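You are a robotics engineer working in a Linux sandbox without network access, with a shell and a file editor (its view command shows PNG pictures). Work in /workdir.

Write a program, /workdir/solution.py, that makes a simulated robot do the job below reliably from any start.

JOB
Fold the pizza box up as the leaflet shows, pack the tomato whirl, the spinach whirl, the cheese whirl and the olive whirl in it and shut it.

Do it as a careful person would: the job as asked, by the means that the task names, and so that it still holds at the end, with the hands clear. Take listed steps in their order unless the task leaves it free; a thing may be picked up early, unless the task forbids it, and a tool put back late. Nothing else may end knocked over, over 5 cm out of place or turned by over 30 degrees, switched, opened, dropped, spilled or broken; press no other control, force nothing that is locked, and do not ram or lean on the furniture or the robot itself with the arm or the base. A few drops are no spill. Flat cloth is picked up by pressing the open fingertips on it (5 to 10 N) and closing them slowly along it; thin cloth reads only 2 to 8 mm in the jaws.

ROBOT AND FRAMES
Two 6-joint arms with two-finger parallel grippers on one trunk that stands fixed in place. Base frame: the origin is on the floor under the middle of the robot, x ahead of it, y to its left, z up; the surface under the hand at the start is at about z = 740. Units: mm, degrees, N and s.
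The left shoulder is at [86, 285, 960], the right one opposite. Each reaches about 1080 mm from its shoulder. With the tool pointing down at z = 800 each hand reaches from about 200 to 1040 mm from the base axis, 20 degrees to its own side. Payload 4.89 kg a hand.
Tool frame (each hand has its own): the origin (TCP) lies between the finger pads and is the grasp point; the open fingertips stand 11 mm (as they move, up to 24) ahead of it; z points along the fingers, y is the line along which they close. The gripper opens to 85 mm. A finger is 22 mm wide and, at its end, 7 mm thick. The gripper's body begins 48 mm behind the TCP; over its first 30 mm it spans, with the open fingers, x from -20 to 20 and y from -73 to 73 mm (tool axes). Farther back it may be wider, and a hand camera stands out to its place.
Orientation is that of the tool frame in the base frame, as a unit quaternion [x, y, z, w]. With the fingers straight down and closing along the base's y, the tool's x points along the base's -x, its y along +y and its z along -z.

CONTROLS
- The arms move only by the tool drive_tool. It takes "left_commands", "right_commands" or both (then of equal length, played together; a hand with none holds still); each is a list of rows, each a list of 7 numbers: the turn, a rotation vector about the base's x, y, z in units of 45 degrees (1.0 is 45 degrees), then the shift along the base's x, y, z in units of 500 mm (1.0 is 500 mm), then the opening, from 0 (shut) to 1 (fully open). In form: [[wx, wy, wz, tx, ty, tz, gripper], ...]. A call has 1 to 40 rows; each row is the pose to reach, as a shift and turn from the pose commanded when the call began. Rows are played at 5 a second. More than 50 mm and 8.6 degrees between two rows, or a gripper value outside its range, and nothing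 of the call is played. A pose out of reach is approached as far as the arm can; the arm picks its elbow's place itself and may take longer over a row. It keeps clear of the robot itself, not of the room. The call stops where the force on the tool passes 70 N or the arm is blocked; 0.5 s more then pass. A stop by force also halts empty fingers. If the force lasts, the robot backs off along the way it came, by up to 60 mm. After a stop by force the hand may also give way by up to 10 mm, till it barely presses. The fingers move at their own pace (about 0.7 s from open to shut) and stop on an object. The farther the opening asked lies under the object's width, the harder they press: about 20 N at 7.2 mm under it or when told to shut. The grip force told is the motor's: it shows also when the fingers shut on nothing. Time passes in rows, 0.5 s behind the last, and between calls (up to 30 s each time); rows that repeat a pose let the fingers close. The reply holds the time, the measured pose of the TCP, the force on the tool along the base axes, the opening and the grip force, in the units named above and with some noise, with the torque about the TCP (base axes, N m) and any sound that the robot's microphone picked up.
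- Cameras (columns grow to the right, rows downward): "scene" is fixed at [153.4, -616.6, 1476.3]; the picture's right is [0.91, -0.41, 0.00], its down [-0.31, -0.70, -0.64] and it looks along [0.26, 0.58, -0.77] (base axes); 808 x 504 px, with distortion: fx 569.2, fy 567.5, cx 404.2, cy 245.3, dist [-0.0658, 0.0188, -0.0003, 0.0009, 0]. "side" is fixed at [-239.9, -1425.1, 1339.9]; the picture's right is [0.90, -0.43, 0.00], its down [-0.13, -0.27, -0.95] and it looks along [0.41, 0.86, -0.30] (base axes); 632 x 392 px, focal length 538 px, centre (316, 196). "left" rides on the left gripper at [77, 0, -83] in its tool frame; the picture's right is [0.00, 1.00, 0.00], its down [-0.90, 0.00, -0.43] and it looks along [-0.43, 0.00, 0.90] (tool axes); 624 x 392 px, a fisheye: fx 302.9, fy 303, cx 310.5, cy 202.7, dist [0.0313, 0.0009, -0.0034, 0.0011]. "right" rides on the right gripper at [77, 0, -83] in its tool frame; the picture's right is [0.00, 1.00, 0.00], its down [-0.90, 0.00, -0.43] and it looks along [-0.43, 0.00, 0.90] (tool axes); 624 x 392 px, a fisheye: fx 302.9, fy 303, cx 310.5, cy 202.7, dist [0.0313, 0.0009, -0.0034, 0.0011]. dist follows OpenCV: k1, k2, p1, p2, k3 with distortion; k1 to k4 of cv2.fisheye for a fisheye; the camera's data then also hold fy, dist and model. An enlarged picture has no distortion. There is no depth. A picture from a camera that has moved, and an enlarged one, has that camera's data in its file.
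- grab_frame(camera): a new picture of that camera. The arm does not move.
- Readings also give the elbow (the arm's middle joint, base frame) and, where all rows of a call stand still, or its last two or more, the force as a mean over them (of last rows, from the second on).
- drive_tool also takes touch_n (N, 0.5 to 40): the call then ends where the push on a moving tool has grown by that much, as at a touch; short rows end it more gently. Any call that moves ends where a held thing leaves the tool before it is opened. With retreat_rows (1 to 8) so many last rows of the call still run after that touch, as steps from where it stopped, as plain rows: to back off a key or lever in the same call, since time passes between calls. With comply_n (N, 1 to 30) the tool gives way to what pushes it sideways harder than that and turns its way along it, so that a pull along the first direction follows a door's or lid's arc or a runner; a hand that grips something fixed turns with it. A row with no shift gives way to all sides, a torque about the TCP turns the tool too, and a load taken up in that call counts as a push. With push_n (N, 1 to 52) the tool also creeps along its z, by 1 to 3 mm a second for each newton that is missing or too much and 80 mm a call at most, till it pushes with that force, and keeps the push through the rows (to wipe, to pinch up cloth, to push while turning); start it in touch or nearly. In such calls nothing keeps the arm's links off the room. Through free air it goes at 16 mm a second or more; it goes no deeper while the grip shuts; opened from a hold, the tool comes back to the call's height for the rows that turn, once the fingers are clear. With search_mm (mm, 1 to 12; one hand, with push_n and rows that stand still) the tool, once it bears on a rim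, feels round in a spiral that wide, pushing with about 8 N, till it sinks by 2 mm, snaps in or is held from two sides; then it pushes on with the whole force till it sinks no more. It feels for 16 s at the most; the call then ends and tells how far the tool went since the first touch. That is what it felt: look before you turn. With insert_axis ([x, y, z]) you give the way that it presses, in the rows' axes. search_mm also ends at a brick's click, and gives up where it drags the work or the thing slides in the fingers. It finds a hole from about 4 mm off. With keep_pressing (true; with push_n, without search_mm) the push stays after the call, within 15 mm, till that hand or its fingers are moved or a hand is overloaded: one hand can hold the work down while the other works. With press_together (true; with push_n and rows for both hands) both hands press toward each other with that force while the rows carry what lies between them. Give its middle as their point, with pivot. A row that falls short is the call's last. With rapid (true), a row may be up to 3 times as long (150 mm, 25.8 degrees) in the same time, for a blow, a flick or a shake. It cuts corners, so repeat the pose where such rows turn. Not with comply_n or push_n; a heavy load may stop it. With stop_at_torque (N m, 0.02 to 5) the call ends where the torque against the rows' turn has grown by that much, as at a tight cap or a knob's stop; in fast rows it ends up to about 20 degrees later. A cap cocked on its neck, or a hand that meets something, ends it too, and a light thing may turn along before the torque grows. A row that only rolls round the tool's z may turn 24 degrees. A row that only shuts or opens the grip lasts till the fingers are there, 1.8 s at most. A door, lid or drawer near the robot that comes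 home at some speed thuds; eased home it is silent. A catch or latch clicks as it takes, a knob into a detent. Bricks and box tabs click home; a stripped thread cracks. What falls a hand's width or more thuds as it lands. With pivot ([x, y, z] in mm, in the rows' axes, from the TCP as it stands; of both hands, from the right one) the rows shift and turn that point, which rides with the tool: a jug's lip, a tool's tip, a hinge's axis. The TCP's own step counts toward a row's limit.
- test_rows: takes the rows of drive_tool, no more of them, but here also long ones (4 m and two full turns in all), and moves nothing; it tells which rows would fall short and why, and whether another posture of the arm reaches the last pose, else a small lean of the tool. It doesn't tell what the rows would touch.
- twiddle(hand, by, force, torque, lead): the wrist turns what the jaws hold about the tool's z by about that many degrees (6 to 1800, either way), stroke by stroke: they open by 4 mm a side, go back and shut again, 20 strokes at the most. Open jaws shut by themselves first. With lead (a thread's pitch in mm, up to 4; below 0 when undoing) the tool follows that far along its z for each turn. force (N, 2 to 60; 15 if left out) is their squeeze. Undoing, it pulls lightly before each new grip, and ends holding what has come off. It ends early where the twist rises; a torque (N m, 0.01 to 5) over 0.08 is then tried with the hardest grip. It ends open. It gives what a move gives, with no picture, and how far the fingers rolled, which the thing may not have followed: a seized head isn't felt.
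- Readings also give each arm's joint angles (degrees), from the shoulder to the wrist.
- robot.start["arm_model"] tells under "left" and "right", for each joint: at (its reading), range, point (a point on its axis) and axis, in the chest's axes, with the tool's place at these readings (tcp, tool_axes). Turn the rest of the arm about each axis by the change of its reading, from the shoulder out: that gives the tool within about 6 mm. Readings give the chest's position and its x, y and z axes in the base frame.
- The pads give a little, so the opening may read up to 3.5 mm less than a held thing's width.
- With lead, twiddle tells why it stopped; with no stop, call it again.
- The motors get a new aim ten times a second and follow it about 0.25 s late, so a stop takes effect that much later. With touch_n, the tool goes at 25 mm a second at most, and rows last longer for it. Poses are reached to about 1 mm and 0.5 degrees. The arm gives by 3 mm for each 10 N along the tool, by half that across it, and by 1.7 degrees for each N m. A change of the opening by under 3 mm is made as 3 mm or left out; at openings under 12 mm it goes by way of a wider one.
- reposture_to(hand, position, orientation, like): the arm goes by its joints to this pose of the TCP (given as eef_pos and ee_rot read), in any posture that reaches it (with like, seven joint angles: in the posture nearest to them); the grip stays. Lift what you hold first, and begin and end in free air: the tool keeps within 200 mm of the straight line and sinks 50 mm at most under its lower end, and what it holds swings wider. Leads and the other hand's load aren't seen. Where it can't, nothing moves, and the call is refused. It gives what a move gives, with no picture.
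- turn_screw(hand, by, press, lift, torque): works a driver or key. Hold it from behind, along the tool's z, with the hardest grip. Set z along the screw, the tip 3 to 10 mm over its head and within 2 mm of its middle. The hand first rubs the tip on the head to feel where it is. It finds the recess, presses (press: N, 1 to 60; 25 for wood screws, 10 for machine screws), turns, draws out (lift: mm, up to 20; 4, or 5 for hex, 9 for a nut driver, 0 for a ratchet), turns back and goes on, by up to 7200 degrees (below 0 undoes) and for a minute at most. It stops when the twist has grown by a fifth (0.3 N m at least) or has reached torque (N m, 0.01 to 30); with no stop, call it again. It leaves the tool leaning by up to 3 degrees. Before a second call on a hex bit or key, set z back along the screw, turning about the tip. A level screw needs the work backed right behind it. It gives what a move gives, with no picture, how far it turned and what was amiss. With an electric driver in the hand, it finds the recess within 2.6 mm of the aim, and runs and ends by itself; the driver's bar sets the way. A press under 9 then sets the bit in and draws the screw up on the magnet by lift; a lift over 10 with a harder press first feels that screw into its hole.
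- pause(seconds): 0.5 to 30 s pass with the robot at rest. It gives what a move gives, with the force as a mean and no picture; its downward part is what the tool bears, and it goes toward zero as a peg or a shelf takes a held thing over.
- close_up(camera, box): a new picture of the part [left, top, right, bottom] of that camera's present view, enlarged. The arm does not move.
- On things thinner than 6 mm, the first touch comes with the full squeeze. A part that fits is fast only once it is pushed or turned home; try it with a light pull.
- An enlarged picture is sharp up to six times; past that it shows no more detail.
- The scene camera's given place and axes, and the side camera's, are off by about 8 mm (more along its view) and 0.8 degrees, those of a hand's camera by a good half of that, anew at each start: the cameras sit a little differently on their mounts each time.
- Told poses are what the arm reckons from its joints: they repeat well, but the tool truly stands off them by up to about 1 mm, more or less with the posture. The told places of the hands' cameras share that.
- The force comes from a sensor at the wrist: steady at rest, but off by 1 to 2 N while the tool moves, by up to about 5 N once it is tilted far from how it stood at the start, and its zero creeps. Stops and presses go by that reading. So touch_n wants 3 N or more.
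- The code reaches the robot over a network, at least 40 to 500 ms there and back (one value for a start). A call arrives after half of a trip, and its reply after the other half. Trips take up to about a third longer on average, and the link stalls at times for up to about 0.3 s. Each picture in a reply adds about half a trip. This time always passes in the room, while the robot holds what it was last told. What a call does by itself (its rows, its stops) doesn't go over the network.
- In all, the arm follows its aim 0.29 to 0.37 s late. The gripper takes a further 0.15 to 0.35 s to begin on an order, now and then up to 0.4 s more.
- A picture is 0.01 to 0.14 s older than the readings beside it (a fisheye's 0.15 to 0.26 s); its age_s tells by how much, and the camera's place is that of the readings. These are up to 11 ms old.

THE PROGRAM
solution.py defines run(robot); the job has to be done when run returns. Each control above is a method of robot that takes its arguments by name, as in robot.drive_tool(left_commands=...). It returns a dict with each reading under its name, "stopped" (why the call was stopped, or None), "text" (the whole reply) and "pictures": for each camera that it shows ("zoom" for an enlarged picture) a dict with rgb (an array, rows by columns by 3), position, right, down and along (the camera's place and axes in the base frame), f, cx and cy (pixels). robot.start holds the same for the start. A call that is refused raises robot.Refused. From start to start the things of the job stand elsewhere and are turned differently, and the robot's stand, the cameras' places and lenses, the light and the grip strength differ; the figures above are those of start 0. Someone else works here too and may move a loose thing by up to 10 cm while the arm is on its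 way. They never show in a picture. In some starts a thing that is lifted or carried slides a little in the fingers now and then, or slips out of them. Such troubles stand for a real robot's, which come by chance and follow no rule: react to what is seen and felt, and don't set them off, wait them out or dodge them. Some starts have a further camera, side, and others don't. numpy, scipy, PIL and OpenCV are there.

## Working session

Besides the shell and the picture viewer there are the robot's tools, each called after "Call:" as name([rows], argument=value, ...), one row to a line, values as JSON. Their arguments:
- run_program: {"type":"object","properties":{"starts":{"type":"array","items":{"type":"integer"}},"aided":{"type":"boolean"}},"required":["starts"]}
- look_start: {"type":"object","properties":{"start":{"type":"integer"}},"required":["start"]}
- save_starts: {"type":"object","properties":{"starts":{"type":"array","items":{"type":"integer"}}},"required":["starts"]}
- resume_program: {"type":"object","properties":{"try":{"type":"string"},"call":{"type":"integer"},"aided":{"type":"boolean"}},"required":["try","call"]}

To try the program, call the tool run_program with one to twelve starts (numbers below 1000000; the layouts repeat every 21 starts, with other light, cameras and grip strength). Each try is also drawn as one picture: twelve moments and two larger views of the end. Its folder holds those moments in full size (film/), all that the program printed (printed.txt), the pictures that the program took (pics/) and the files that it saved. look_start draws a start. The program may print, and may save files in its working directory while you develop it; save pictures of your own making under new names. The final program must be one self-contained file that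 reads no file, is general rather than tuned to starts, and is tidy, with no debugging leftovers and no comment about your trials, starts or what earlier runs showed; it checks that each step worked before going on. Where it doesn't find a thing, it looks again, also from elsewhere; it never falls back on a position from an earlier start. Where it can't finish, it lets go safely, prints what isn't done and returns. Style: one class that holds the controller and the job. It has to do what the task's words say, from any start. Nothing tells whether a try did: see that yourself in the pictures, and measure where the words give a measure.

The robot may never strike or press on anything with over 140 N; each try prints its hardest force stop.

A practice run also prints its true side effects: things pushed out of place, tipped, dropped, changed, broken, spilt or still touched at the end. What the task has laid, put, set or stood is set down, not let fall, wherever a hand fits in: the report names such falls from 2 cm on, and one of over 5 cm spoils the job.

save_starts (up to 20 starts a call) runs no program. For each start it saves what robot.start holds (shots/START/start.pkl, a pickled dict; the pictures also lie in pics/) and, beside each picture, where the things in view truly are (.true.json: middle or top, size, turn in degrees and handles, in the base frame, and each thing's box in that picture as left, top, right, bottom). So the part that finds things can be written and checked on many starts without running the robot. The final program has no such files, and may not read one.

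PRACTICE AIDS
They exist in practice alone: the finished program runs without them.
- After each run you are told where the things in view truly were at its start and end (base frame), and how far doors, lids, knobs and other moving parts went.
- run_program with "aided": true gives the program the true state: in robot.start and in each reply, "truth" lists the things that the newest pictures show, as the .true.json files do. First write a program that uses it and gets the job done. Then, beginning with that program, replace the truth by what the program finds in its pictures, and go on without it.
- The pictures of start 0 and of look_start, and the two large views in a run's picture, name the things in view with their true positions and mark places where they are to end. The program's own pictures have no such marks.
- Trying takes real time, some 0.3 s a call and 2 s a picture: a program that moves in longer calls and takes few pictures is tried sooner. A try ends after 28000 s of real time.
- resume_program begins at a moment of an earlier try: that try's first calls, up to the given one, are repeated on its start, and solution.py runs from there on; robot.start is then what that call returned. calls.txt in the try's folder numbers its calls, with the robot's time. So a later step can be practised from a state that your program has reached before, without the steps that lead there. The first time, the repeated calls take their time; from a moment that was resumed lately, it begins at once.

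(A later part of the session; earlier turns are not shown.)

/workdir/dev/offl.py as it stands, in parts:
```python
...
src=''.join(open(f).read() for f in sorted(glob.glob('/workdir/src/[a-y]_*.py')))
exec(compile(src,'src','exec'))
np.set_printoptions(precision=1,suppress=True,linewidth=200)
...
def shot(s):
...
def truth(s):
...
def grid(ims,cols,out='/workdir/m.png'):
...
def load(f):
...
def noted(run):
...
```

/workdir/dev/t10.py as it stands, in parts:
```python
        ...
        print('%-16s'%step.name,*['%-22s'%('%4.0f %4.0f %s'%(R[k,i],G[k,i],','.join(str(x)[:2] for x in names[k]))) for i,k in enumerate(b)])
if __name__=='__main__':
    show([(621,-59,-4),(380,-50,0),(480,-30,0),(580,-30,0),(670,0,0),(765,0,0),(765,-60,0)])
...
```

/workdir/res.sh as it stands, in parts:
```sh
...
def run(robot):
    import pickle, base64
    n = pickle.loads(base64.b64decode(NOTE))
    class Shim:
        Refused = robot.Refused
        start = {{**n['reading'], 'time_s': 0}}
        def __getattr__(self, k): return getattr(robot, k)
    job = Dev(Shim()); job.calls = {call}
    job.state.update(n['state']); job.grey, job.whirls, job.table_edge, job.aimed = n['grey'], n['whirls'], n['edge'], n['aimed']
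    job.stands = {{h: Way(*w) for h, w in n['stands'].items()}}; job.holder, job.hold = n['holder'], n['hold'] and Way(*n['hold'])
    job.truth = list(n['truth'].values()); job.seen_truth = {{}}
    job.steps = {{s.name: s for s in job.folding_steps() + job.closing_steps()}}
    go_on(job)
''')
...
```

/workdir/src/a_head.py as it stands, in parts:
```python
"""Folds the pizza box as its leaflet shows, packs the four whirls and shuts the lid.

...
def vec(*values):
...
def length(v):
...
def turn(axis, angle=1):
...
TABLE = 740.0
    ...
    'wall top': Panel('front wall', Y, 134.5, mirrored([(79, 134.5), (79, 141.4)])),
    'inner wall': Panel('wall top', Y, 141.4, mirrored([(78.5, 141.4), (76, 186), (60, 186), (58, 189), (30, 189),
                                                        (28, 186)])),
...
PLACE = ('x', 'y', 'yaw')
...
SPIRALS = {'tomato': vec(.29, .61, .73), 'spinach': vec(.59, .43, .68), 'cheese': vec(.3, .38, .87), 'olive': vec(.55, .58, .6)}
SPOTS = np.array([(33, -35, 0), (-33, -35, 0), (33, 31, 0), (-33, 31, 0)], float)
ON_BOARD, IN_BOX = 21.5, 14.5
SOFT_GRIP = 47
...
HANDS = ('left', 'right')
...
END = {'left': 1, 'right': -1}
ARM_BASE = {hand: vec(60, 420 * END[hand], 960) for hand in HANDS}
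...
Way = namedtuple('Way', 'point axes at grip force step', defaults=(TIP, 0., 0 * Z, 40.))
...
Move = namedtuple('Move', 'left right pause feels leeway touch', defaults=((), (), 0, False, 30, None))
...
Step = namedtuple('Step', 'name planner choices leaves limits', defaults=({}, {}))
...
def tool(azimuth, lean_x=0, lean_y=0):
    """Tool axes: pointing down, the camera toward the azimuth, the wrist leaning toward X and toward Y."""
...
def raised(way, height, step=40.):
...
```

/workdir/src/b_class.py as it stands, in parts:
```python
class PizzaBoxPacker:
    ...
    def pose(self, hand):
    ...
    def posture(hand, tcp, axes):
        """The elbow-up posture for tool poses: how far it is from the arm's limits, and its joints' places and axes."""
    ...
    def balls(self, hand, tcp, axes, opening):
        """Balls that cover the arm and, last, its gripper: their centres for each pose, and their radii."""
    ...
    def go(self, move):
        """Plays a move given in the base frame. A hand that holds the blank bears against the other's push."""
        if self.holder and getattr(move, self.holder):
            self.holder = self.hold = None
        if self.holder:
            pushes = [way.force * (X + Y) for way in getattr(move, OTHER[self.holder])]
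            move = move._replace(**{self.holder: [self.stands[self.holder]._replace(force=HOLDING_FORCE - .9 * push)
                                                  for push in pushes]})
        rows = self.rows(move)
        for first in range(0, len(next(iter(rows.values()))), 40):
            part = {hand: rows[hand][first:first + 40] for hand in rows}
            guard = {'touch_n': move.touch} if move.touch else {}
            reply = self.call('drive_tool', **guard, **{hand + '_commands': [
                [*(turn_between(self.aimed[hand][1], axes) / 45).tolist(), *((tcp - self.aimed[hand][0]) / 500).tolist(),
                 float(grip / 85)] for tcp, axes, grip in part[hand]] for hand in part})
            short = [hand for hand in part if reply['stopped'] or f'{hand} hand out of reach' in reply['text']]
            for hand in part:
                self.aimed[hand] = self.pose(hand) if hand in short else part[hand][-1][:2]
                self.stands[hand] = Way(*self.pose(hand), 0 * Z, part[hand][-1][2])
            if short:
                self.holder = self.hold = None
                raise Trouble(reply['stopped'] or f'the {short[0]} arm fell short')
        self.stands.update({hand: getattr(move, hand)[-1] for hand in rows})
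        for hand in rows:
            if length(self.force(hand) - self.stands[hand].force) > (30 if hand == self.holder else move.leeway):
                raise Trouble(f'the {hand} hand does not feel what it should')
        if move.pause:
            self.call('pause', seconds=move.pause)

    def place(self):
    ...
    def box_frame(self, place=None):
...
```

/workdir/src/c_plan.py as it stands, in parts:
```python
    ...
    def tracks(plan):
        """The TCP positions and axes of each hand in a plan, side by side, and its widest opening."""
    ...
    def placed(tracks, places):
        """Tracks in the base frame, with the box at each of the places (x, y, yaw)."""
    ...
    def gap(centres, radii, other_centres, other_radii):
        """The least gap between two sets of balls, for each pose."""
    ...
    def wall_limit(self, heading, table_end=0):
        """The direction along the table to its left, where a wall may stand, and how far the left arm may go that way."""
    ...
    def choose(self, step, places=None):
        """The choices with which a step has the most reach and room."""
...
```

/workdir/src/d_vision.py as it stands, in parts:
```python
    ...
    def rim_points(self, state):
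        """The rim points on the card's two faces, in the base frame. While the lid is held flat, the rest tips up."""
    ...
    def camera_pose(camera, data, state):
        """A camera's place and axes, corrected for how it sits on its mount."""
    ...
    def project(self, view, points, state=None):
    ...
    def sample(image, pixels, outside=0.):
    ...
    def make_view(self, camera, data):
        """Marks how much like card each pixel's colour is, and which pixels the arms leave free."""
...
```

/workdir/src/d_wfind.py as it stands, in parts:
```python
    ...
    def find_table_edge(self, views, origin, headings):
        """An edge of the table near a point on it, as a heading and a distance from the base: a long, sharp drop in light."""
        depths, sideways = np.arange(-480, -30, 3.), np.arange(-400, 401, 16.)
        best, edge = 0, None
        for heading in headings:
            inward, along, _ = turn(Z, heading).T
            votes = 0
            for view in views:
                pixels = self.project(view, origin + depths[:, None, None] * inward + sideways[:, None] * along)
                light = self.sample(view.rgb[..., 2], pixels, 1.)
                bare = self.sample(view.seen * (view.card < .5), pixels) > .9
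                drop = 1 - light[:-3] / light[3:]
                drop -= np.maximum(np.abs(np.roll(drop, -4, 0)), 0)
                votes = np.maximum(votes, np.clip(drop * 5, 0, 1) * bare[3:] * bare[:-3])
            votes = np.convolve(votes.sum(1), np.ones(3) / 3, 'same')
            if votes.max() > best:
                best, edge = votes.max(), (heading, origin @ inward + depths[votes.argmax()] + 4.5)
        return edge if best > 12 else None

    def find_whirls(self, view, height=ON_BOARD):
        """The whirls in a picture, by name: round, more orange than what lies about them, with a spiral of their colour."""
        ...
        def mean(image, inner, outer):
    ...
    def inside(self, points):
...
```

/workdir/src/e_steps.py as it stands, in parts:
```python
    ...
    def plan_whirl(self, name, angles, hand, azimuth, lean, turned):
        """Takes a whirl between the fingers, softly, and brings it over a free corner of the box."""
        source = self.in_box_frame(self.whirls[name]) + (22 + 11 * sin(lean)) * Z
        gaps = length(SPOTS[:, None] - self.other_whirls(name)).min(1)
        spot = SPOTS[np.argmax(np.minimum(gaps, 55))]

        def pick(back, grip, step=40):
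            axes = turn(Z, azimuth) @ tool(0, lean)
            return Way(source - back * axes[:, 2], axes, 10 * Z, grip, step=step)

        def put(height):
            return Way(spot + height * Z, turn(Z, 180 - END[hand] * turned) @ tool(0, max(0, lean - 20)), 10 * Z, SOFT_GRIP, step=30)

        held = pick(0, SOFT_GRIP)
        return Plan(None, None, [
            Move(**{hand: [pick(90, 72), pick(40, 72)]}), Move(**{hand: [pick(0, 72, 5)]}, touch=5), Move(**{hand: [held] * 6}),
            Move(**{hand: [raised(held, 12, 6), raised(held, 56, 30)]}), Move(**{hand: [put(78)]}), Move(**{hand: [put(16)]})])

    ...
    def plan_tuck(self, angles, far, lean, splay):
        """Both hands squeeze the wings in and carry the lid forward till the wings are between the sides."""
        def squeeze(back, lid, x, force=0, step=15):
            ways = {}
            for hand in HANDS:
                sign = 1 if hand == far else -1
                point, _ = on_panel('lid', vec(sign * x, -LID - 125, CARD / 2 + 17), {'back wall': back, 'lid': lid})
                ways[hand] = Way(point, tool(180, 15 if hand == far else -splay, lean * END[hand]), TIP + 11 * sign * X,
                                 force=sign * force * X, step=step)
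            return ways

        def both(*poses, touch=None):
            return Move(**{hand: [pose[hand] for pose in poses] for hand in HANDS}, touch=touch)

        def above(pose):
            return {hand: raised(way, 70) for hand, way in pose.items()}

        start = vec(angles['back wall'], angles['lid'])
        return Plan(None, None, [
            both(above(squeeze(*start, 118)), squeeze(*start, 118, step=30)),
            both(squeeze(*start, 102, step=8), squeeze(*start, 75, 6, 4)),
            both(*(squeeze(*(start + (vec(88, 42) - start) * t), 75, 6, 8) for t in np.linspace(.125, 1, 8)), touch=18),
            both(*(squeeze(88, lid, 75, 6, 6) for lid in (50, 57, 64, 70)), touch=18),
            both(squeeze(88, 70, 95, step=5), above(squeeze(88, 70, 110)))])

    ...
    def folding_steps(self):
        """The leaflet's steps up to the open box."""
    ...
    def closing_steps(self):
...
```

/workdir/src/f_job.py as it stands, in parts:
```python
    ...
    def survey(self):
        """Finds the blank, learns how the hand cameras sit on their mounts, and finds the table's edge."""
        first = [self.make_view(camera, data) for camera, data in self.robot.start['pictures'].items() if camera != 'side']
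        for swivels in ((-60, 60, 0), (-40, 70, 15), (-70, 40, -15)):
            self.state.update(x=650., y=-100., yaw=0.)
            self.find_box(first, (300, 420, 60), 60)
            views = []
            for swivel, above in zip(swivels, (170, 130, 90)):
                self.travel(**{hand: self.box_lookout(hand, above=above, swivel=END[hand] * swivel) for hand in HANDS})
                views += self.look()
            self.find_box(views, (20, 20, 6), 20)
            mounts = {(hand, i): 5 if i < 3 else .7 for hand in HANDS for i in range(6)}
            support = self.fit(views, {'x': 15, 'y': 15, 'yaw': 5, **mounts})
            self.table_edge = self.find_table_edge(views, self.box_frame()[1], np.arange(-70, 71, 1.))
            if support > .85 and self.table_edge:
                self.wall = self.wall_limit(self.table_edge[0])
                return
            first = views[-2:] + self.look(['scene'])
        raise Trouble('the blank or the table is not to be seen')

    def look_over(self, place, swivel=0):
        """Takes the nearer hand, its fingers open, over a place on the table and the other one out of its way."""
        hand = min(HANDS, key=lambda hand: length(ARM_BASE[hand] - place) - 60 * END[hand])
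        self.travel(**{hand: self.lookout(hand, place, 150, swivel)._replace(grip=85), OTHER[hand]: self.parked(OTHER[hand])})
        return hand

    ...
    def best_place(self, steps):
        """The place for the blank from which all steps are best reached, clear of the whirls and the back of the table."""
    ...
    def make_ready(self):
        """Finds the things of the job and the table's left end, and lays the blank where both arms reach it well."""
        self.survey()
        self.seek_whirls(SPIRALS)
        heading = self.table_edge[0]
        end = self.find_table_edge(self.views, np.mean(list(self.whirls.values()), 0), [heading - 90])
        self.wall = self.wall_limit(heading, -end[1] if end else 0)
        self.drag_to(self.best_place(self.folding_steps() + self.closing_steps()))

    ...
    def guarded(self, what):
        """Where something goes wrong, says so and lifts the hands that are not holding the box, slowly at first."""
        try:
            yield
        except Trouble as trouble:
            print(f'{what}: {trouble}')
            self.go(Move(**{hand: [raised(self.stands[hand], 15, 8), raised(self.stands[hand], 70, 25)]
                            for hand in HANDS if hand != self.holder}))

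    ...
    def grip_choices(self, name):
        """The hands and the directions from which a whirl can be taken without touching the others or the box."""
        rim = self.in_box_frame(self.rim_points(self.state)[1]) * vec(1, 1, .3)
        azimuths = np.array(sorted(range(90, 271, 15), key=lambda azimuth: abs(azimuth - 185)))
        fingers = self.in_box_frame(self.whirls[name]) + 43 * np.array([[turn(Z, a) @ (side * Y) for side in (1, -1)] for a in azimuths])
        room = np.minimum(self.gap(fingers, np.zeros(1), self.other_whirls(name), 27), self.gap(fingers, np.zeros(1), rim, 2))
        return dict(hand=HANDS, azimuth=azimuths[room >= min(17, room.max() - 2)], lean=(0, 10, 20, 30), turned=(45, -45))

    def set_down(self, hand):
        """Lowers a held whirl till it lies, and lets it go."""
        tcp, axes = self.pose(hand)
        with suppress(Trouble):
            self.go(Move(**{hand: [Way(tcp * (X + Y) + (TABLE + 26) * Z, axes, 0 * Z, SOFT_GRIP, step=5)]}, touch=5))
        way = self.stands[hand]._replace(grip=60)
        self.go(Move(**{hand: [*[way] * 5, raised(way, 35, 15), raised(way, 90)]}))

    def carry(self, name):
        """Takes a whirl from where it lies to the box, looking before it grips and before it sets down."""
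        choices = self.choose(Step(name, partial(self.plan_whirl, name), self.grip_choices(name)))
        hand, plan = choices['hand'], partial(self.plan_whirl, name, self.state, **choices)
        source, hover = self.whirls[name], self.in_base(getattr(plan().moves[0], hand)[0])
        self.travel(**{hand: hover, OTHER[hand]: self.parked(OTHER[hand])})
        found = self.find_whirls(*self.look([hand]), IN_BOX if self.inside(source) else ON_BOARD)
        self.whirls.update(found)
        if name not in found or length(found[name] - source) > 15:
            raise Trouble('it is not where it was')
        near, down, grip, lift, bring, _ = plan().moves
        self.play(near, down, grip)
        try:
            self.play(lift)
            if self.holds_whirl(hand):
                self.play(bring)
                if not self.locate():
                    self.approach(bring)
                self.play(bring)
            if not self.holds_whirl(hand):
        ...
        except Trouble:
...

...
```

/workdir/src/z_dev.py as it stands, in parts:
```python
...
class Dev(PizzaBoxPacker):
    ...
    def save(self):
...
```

```bash
cd /workdir; python3 - <<'E'
def sub(f, a, b):
    s=open(f).read(); assert s.count(a)==1, (f,a,s.count(a)); open(f,'w').write(s.replace(a,b))
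J='src/f_job.py'
sub(J,"hand = min(HANDS, key=lambda hand: length(ARM_BASE[hand] - place) - 60 * END[hand])","hand = min(HANDS, key=lambda hand: length(ARM_BASE[hand] - place) + length(self.pose(hand)[0] - place) / 2 - 60 * END[hand])")
sub(J,"near, down, grip, lift, bring, _ = plan().moves","near, down, grip, lift, bring = plan().moves")
sub(J,"""            self.go(Move(**{hand: [raised(self.stands[hand], 15, 8), raised(self.stands[hand], 70, 25)]
                            for hand in HANDS if hand != self.holder}))""","""            with suppress(Trouble):
                self.go(Move(**{hand: [raised(self.stands[hand], 15, 8), raised(self.stands[hand], 70, 25)]
                                for hand in HANDS if hand != self.holder}))""")
sub('src/e_steps.py',"Move(**{hand: [put(78)]}), Move(**{hand: [put(16)]})])","Move(**{hand: [put]})])")
sub('src/e_steps.py',"""        def put(height):
            return Way(spot + height * Z, turn(Z, 180 - END[hand] * turned) @ tool(0, max(0, lean - 20)), 10 * Z, SOFT_GRIP, step=30)

        held = pick(0, SOFT_GRIP)
""","""        held = pick(0, SOFT_GRIP)
        put = Way(spot + 78 * Z, turn(Z, 180 - END[hand] * turned) @ tool(0, max(0, lean - 20)), 10 * Z, SOFT_GRIP, step=30)
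""")
sub('src/b_class.py',"""(30 if hand == self.holder else move.leeway):
""","""(30 if hand == self.holder else move.leeway):
                if hand == self.holder:
                    self.holder = self.hold = None
""")
sub('res.sh',"    job.truth = list","    job.wall = n.get('wall') or (turn(Z, n['edge'][0]) @ Y, 560 if abs(n['edge'][0]) < 9 else 700)\n    job.truth = list")
E
cat > dev/t19.py <<'E'
exec(open('/workdir/dev/offl.py').read())
for run in ('048_start18','048_start0','048_start7','046_start15','046_start5'):
    for call,j,views,T in noted(run):
        W={n:T[n+' whirl']['centre'] for n in SPIRALS if n+' whirl' in T}
        if not W or (call>16 and call<190) or call<10: continue
        v=views()[-1]
        if call<16:
            print('  end',j.find_table_edge([v],np.mean(list(W.values()),0)*(X+Y)+TABLE*Z,[j.table_edge[0]-90]))
        t=time.time(); a=j.find_whirls(v); b=j.find_whirls(v,IN_BOX); t=time.time()-t
        f={**{n:p for n,p in a.items() if not j.inside(p)},**{n:p for n,p in b.items() if j.inside(p)}}
        if f or len(views())==1: print(run,call,*('%s%s %s'%(n[:3],'*'*int(j.inside(p)),(p-W[n])[:2] if n in W else p[:2]) for n,p in f.items()),'missing',*(n[:3] for n in W if n not in f))
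E
python3 dev/t19.py
```

```text
  end (np.float64(-90.0), np.float64(-567.5))
048_start18 11 che [ 0.  -0.1] oli [-1.  -0.6] tom [-1.5 -0.6] missing spi
  end (np.float64(-90.0), np.float64(-569.0))
048_start0 11 che [-0.3 -1.1] oli [ 0.7 -0.6] tom [-0.8 -0.1] missing spi
  end (np.float64(-90.0), np.float64(-566.0))
048_start0 13 che [-1.6  0.8] oli [-0.6 -0.2] tom [-3.6  0.3] missing spi
  end (np.float64(-90.0), np.float64(-569.0))
048_start0 15 che [-0.9 -0.4] oli [1.6 0.1] tom [ 0.1 -0.9] spi [ 1.1 -0.4] missing
  end None
048_start7 11 che [-1.3 -1.1] oli [-0.8 -1.1] spi [-1.8 -2.6] missing tom
  end None
048_start7 13 oli [-1.9 -1.4] missing tom spi che
  end (np.float64(-135.0), np.float64(-717.3049596240635))
048_start7 15 che [-1.   0.3] oli [-0.5  0.3] spi [-1.5 -1.2] tom [-2.   0.3] missing
  end (np.float64(-90.0), np.float64(-567.5))
046_start15 11 che [ 1.2 -0.7] tom [-0.3 -1.7] spi [ 0.7 -0.7] oli [-0.8 -1.2] missing
  end None
046_start15 193 tom [ 0.4 -0.5] che [ 0.4 -1. ] spi [ 1.4 -1. ] oli [-0.1  0. ] missing
046_start15 202 oli [-1.1 -0.1] tom* [ 1.9 -3.6] missing spi che
046_start15 204 spi [ 0.7 -0.3] oli [-0.8 -0.8] missing tom che
046_start15 213 oli [-1. -0.] tom* [ 2.  -3.5] spi* [ 0.5 -2.5] missing che
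046_start15 215 oli [-105.3 -222.3] che [ 0.2 -1.3] missing tom spi
046_start15 224 oli [-1.4 -0.5] che* [ 1.1 -2.5] tom* [ 3.1 -4. ] spi* [ 0.1 -1.5] missing
046_start15 226 oli [-1.  -1.7] missing tom spi che
046_start15 235 che* [ 0.9 -3.1] tom* [ 2.9 -4.6] oli* [ 0.9 -2.1] spi* [ 1.4 -2.1] missing
046_start15 238 tom* [2.5 0.6] oli* [0.5 3.1] spi* [2.5 3.1] missing che
046_start15 248 tom* [-88.6  60.3] missing spi che oli
046_start15 259 tom* [-89.7  40. ] missing spi che oli
  end (np.float64(-90.0), np.float64(-566.25))
046_start5 11 che [ 1.5 -0.8] tom [0.5 0.2] spi [-0.5 -0.3] oli [ 0.5 -1.8] missing
  end None
046_start5 199 tom [0.4 0.4] che [-0.1 -0.6] spi [-0.6 -0.1] missing oli
046_start5 208 spi [ 2.4 -0.4] tom* [ 2.9 -3.9] missing che oli
046_start5 210 che [ 1.1 -0.1] spi [0.6 0.4] oli [ 0.1 -1.1] missing tom
046_start5 219 spi* [ 1.1 -1.1] tom* [ 3.1 -3.6] missing che oli
046_start5 221 che [ 0.1 -1.2] oli [-0.9 -0.7] missing tom spi
046_start5 230 che* [ 1.5 -2.1] tom* [ 2.  -3.1] spi* [-0.  -2.1] missing oli
046_start5 232 oli [-208.9 -263.5] missing tom spi che
046_start5 241 oli* [ 0.6 -2.5] che* [ 2.1 -1. ] spi* [ 0.6 -2.5] tom* [ 2.6 -3.5] missing
046_start5 244 tom* [-0.1  0.3] spi* [0.9 1.3] missing che oli
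```

```bash
cd /workdir; cat > dev/t12.py <<'E'
exec(open('/workdir/dev/offl.py').read())
EDGES=[280,280,580,530,380,380,480,530,580,480,480,530,580,580,480,680,580,530,630,580,530]
ENDS=[570,545,675,545,555,555,580,705,640,570,500,705,590,675,590,570,550,540,575,540,580]
def setup(s):
    j,st=shot(s); T=truth(s); b=T['pizza box']
    j.state.update(x=b['centre'][0],y=b['centre'][1],yaw=b['yaw']%360-180); j.table_edge=(-45 if s in (7,11) else 0,EDGES[s])
    j.whirls={n:vec(*T[n+' whirl']['centre'][:2],TABLE) for n in SPIRALS}; j.wall=j.wall_limit(j.table_edge[0],ENDS[s])
    return j
def report(j,step,places):
    c=j.choose(step,places); tr=j.placed(j.tracks(step.planner(j.state,**c)),places)
    P={h:j.posture(h,*tr[h][:2]) for h in tr}
    r=min(p.slack.min() for p in P.values()); w=min((j.wall[1]-42-p.housing@j.wall[0]).min() for p in P.values())
    g=j.gap(*j.balls('left',*tr['left']),*j.balls('right',*tr['right'])).min() if len(tr)==2 else 99
    bad=r<20 or (g<15 and step.name!='inner wall') or g<0 or w<12
    return bad,c,'%s(%s)r%.0f/g%.0f/w%.0f'%(step.name,','.join(str(v)[:3] for v in c.values()),r,g,w)
def one(s):
    j=setup(s); t=time.time(); steps=j.folding_steps()+j.closing_steps(); p0=j.place(); p=j.best_place(steps); t=time.time()-t; o=[]
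    bad,c,txt=report(j,Step('drag', j.plan_drag, dict(across=(-30, 10, 50), left_swing=(0, 30, 60), right_swing=(0, 30))),np.linspace(p0,p,7))
    if bad: o.append(txt)
    j.state.update(zip(PLACE,p))
    gapw=j.gap(j.rim_points(j.state)[0],np.zeros(1),np.array(list(j.whirls.values())),0)
    for step in steps:
        if step.name=='wings in':
            for n,spot in zip(SPIRALS,SPOTS):
                bad,c,txt=report(j,Step(n,partial(j.plan_whirl,n),j.grip_choices(n)),p[None])
                if bad or c['lean']>10 or c['hand']=='right': o.append(txt)
                axes,origin=j.box_frame(); j.whirls[n]=origin+axes@spot
        bad,c,txt=report(j,step,p[None])
        if bad: o.append(txt)
        j.state.update(step.leaves)
    return ' '.join(map(str,(s,p0,p,'w%.0f %.1fs'%(gapw,t),*o)))
if __name__=='__main__':
    from multiprocessing import Pool
    for l in Pool(4).map(one,list(map(int,sys.argv[1:])) or range(21)): print(l)
E
nproc; OMP_NUM_THREADS=1 python3 dev/t12.py
```

```text
2
0 [422. -52. -10.] [405. -82.   0.] w102 12.3s
1 [536. -57.   6.] [405. -42.   0.] w114 11.2s
2 [733.  12.  12.] [705.  12.   0.] w114 13.6s
3 [777. -61.  -2.] [655. -61.   0.] w169 12.0s cheese(lef,210,20,45)r137/g99/w18
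4 [592.  -2.  16.] [505.  28.   0.] w165 10.3s tomato(lef,210,30,45)r228/g99/w17 cheese(lef,195,30,45)r293/g99/w16
5 [621. -59.  -4.] [505. -59.   0.] w159 13.3s cheese(lef,195,20,45)r219/g99/w17
6 [736. -52.  10.] [605. -67.   0.] w103 12.6s
7 [ 703. -394.  -25.] [ 575.2 -287.4  -33. ] w107 12.3s inner wall(nea,0)r11/g1/w97 tomato(rig,180,10,45)r25/g99/w299 spinach(rig,180,20,45)r36/g99/w251 cheese(rig,180,0,45)r81/g99/w370 olive(rig,180,0,45)r71/g99/w318
8 [749. 106.  -4.] [705.  76.   0.] w195 10.9s tomato(lef,225,30,45)r177/g99/w17 spinach(lef,210,30,45)r235/g99/w15
9 [653. -74.  33.] [605. -74.   0.] w165 13.8s
10 [784. -76.  -2.] [605. -91.   0.] w101 11.0s
11 [ 622. -404.  -49.] [ 561.5 -301.1  -33. ] w100 12.3s drag(-30,60,0)r16/g297/w227 inner wall(nea,0)r11/g1/w113 tomato(rig,180,0,45)r97/g99/w371 spinach(rig,180,0,45)r29/g99/w338 cheese(rig,180,0,45)r39/g99/w284 olive(rig,180,20,45)r30/g99/w261
12 [721. -32.  25.] [675. -32.   0.] w119 12.8s
13 [784.  66.   2.] [705.  66.   0.] w101 13.3s
14 [681. -12. -29.] [605. -27.   0.] w97 12.4s
15 [842. -36.  -2.] [760. -51.  -8.] w88 12.1s
16 [759.   5.   5.] [705.   5.   0.] w125 9.7s
17 [837. -73. -42.] [ 655. -133.    0.] w102 8.3s
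18 [809.  62. -14.] [725.  62.  -4.] w99 10.7s
19 [761.  21. -19.] [705.   6.   0.] w114 7.5s olive(lef,210,20,45)r188/g99/w19
20 [801.  52. -13.] [655. -38.   0.] w130 10.5s
```

```bash
cd /workdir; python3 - <<'E'
def sub(f, a, b):
    s=open(f).read(); assert s.count(a)==1, (f,a,s.count(a)); open(f,'w').write(s.replace(a,b))
J='src/f_job.py'
sub(J,"sorted(range(90, 271, 15), key=lambda azimuth: abs(azimuth - 185))","sorted(range(100, 261, 20), key=lambda azimuth: abs(azimuth - 189))")
sub(J,"lean=(0, 10, 20, 30), turned","lean=range(0, 31, 5), turned")
sub(J,"""                self.wall = self.wall_limit(self.table_edge[0])
                return
""","""                self.wall = self.wall_limit(self.table_edge[0])
                return views
""")
sub(J,"        self.survey()\n","        views = self.survey()\n")
sub(J,"self.find_table_edge(self.views, np.mean","self.find_table_edge(views + self.views, np.mean")
sub('src/d_wfind.py',"if best > 12 else","if best > 9 else")
E
cat > dev/t20.py <<'E'
src0=open('/workdir/dev/offl.py').read().replace("exec(compile(src,","src=src.replace('''            if length(spiral) > .12''','''            LOG.append((centre,name,contrast.max(),length(spiral),np.median(length(detail[distance<17])),np.percentile(length(detail[distance<17]),30),np.median(self.sample(view.tint,middle)[distance<24]),slant[distance<1].max()))\\n            if length(spiral) > .12''');LOG=[]\nexec(compile(src,")
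exec(src0)
for run in ('048_start18','048_start0','048_start7','046_start15','046_start5'):
    for call,j,views,T in noted(run):
        W={n:T[n+' whirl']['centre'] for n in SPIRALS if n+' whirl' in T}
        if not W or (call>16 and call<190) or call>245: continue
        for v in views():
            LOG.clear(); j.find_whirls(v)
            for c,name,*f in LOG:
                d={n:length((c-p)[:2]) for n,p in W.items()}; n=min(d,key=d.get)
                print('T' if d[n]<15 and n==name else 'W' if d[n]<15 else 'F',name[:3],int(j.inside(c)),*('%.2f'%x for x in f),run,call)
E
python3 dev/t20.py > /tmp/o.txt; grep -v '^T' /tmp/o.txt | sort -k4 -r | head -30; for n in tom spi che oli; do for i in 0 1; do grep "^T $n $i" /tmp/o.txt | awk -v n="$n $i" '{for(i=4;i<=9;i++){if(NR==1||$i<m[i])m[i]=$i; if($i>M[i])M[i]=$i}} END{printf "%s n=%d",n,NR; for(i=4;i<=9;i++)printf " %s..%s",m[i],M[i]; print ""}'; done; done
```

```text
F che 0 1.58 0.20 0.15 0.11 0.86 0.31 048_start18 3
F oli 0 1.44 0.14 0.07 0.04 0.58 1.15 046_start5 232
F oli 0 1.38 0.03 0.01 0.01 0.54 0.82 048_start0 3
F oli 0 1.35 0.14 0.05 0.03 0.62 1.15 046_start15 215
F oli 0 1.23 0.08 0.04 0.03 0.61 0.72 046_start5 3
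W tom 0 1.12 0.12 0.10 0.08 0.92 0.88 048_start0 6
W tom 0 1.01 0.09 0.07 0.04 0.98 1.12 048_start7 6
W tom 0 0.92 0.14 0.09 0.06 1.02 1.14 046_start15 6
W tom 0 0.80 0.52 0.42 0.25 0.78 1.18 048_start0 6
W tom 1 0.77 0.11 0.08 0.05 0.97 0.71 046_start5 244
F tom 0 0.69 0.04 0.03 0.02 0.59 1.28 046_start5 221
W oli 0 0.67 0.21 0.15 0.10 0.95 0.92 048_start18 6
W tom 1 0.67 0.11 0.08 0.06 1.01 0.69 046_start15 238
W tom 1 0.65 0.46 0.40 0.29 0.73 0.65 046_start5 244
W spi 1 0.59 0.24 0.19 0.14 0.92 0.58 046_start5 244
F tom 0 0.53 0.04 0.03 0.02 0.64 1.16 048_start7 6
F oli 0 0.53 0.03 0.02 0.01 0.54 1.42 046_start15 224
F oli 0 0.53 0.03 0.02 0.01 0.54 1.42 046_start15 202
F oli 0 0.52 0.04 0.02 0.01 0.54 1.42 046_start15 235
F oli 0 0.52 0.03 0.02 0.01 0.54 1.42 046_start15 213
F oli 0 0.46 0.03 0.02 0.02 0.54 1.21 046_start15 224
F oli 0 0.45 0.03 0.02 0.02 0.54 1.21 046_start15 235
F oli 0 0.45 0.03 0.02 0.01 0.54 1.21 046_start15 213
F oli 0 0.45 0.03 0.02 0.01 0.54 1.21 046_start15 202
F oli 0 0.44 0.09 0.04 0.03 0.59 1.05 046_start5 232
F oli 0 0.40 0.15 0.05 0.03 0.57 0.92 046_start5 210
F oli 0 0.38 0.09 0.04 0.02 0.64 1.16 046_start15 215
F tom 0 0.37 0.04 0.03 0.02 0.63 1.45 046_start15 204
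F tom 0 0.36 0.17 0.07 0.04 0.55 0.84 046_start15 224
F tom 0 0.35 0.18 0.06 0.04 0.54 0.85 046_start15 235
tom 0 n=15 0.85..1.55 0.18..0.57 0.12..0.50 0.07..0.36 0.82..0.96 0.21..1.59
tom 1 n=12 0.61..0.97 0.33..0.47 0.29..0.41 0.19..0.29 0.85..0.96 0.54..0.79
spi 0 n=17 0.70..1.62 0.24..0.63 0.17..0.57 0.12..0.43 0.71..0.82 0.11..1.56
spi 1 n=10 0.50..0.78 0.38..0.55 0.33..0.48 0.22..0.35 0.72..0.78 0.39..0.67
che 0 n=18 1.03..1.32 0.11..0.27 0.09..0.22 0.06..0.16 0.88..1.04 0.39..1.15
che 1 n=5 0.68..0.85 0.18..0.23 0.16..0.17 0.12..0.13 0.98..1.04 0.44..0.59
oli 0 n=26 0.82..1.26 0.26..0.80 0.21..0.71 0.14..0.55 0.66..0.84 0.27..1.19
oli 1 n=5 0.56..0.89 0.48..0.74 0.43..0.64 0.29..0.52 0.71..0.76 0.22..0.63
```

Call:
save_starts(starts=[105,106,109,110,111,114,115,120,121,122,125,126,127,130,131,132,135,136,143,146])

```text
shots/105: start.pkl, pics/000_scene.true.json, pics/000_right.true.json, pics/000_left.true.json, pics/000_side.true.json
shots/106: start.pkl, pics/000_scene.true.json, pics/000_right.true.json, pics/000_left.true.json, pics/000_side.true.json
shots/109: start.pkl, pics/000_scene.true.json, pics/000_right.true.json, pics/000_left.true.json, pics/000_side.true.json
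shots/110: start.pkl, pics/000_scene.true.json, pics/000_right.true.json, pics/000_left.true.json, pics/000_side.true.json
shots/111: start.pkl, pics/000_scene.true.json, pics/000_right.true.json, pics/000_left.true.json, pics/000_side.true.json
shots/114: start.pkl, pics/000_scene.true.json, pics/000_right.true.json, pics/000_left.true.json, pics/000_side.true.json
shots/115: start.pkl, pics/000_scene.true.json, pics/000_right.true.json, pics/000_left.true.json, pics/000_side.true.json
shots/120: start.pkl, pics/000_scene.true.json, pics/000_right.true.json, pics/000_left.true.json, pics/000_side.true.json
shots/121: start.pkl, pics/000_scene.true.json, pics/000_right.true.json, pics/000_left.true.json, pics/000_side.true.json
shots/122: start.pkl, pics/000_scene.true.json, pics/000_right.true.json, pics/000_left.true.json, pics/000_side.true.json
shots/125: start.pkl, pics/000_scene.true.json, pics/000_right.true.json, pics/000_left.true.json, pics/000_side.true.json
shots/126: start.pkl, pics/000_scene.true.json, pics/000_right.true.json, pics/000_left.true.json, pics/000_side.true.json
shots/127: start.pkl, pics/000_scene.true.json, pics/000_right.true.json, pics/000_left.true.json, pics/000_side.true.json
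shots/130: start.pkl, pics/000_scene.true.json, pics/000_right.true.json, pics/000_left.true.json, pics/000_side.true.json
shots/131: start.pkl, pics/000_scene.true.json, pics/000_right.true.json, pics/000_left.true.json, pics/000_side.true.json
shots/132: start.pkl, pics/000_scene.true.json, pics/000_right.true.json, pics/000_left.true.json, pics/000_side.true.json
shots/135: start.pkl, pics/000_scene.true.json, pics/000_right.true.json, pics/000_left.true.json, pics/000_side.true.json
shots/136: start.pkl, pics/000_scene.true.json, pics/000_right.true.json, pics/000_left.true.json, pics/000_side.true.json
shots/143: start.pkl, pics/000_scene.true.json, pics/000_right.true.json, pics/000_left.true.json, pics/000_side.true.json
shots/146: start.pkl, pics/000_scene.true.json, pics/000_right.true.json, pics/000_left.true.json, pics/000_side.true.json
```

```bash
cd /workdir; cat > dev/t21.py <<'E'
exec(open('/workdir/dev/offl.py').read())
rows=[];patches=[]
def add(j,v,T,tag):
    for n in SPIRALS:
        if n+' whirl' not in T: continue
        c=vec(*T[n+' whirl']['centre']); g=np.arange(-24,25)*1.5
        cam=j.camera_pose(v.camera,v.data,j.state)[0]; slant=length((c-cam)[:2])/(cam[2]-TABLE)
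        if slant>1.3: continue
        P=c+g[:,None,None]*X+g[:,None]*Y+7*Z; u=j.project(v,P); r=np.hypot(g[:,None],g)
        if j.sample(v.seen,u)[r<24].mean()<.8: continue
        rgb=np.stack([j.sample(v.rgb[...,i],u,4.) for i in range(3)],-1); t=j.sample(v.tint,u)
        if (t[r<20]>.5).mean()<.8: continue
        rows.append(dict(name=n,rgb=rgb,t=t,tag=tag+v.camera[0],d=length(c-cam),slant=slant,inside=c[2]<758))
for s in sorted(map(int,os.listdir('/workdir/shots'))):
    j,st=shot(s); T=truth(s)
    for cam in HANDS: add(j,j.make_view(cam,st['pictures'][cam]),T,'s%d'%s)
for run in ('048_start18','048_start0','048_start7','046_start15','046_start5','046_start0','046_start7'):
    for call,j,views,T in noted(run):
        if (call>16 and call<190) or call>245 or call in (9,): continue
        if any('whirl' in k for k in T):
            for v in views()[-1:] if call<10 else views(): add(j,v,T,run[2:3]+'_'+run[9:]+'#%d'%call)
pickle.dump(rows,open('/tmp/rows.pkl','wb')); print(len(rows))
ims=[]
for n in SPIRALS:
    R=[r for r in rows if r['name']==n][::2][:26]
    ims+=[cv2.resize(np.clip(r['rgb']*200/np.percentile(r['rgb'],90),0,255).astype(np.uint8),(70,70)) for r in R]+[np.zeros((70,70,3),np.uint8)]*(26-len(R))
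grid(ims,26)
E
python3 dev/t21.py
```

```text
344
```

View /workdir/m.png

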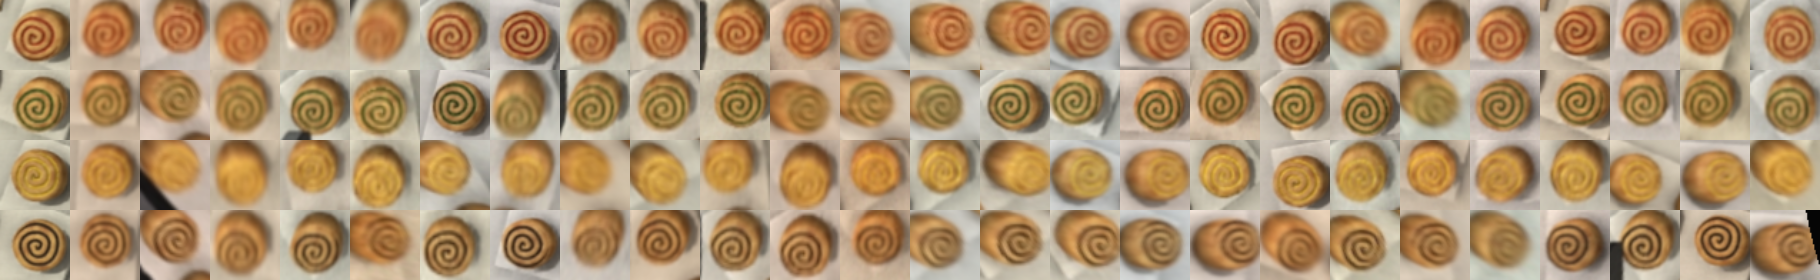

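```bash
cd /workdir; sed -i "s/rows.append(dict(name=n,/L=np.log(v.rgb); ok=(v.seen>.9)\&(np.abs(v.tint)<.06); gy=np.median(np.stack([L[...,0]-L[...,1],L[...,1]-L[...,2]],-1)[ok],0)\n        rows.append(dict(grey=gy,name=n,/" dev/t21.py; python3 dev/t21.py; cat > dev/t22.py <<'E'
exec(open('/workdir/dev/offl.py').read())
rows=pickle.load(open('/tmp/rows.pkl','rb')); g=np.arange(-24,25)*1.5; r=np.hypot(g[:,None],g)
im=np.full((700,1400,3),255,np.uint8); col=dict(tomato=(255,0,0),spinach=(0,160,0),cheese=(230,180,0),olive=(0,0,0))
F={n:[] for n in SPIRALS}
for w in rows:
    m=np.log(w['rgb'][r<16].mean(0)); f=vec(m[0]-m[1],m[1]-m[2])-w['grey']; F[w['name']].append(f)
    cv2.circle(im,(int(f[0]*900),700-int(f[1]*700)),4 if w['d']<330 else 2,col[w['name']],1 if w['inside'] else -1)
    L=np.log(w['rgb']); d=(L-cv2.GaussianBlur(L,(0,0),3))[r<17]
    cv2.circle(im,(700+int(f.sum()*500),700-int(np.median(length(d))*900)),4 if w['d']<330 else 2,col[w['name']],1 if w['inside'] else -1)
for n in F: print(n,len(F[n]),np.round(np.mean(F[n],0),2).tolist(),np.round(np.std(F[n],0),3).tolist())
Image.fromarray(im).save('/workdir/m.png')
E
python3 dev/t22.py
```

```text
344
tomato 81 [0.43, 0.49] [0.024, 0.024]
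spinach 83 [0.19, 0.55] [0.016, 0.022]
cheese 87 [0.25, 0.71] [0.012, 0.027]
olive 93 [0.27, 0.45] [0.012, 0.02]
```

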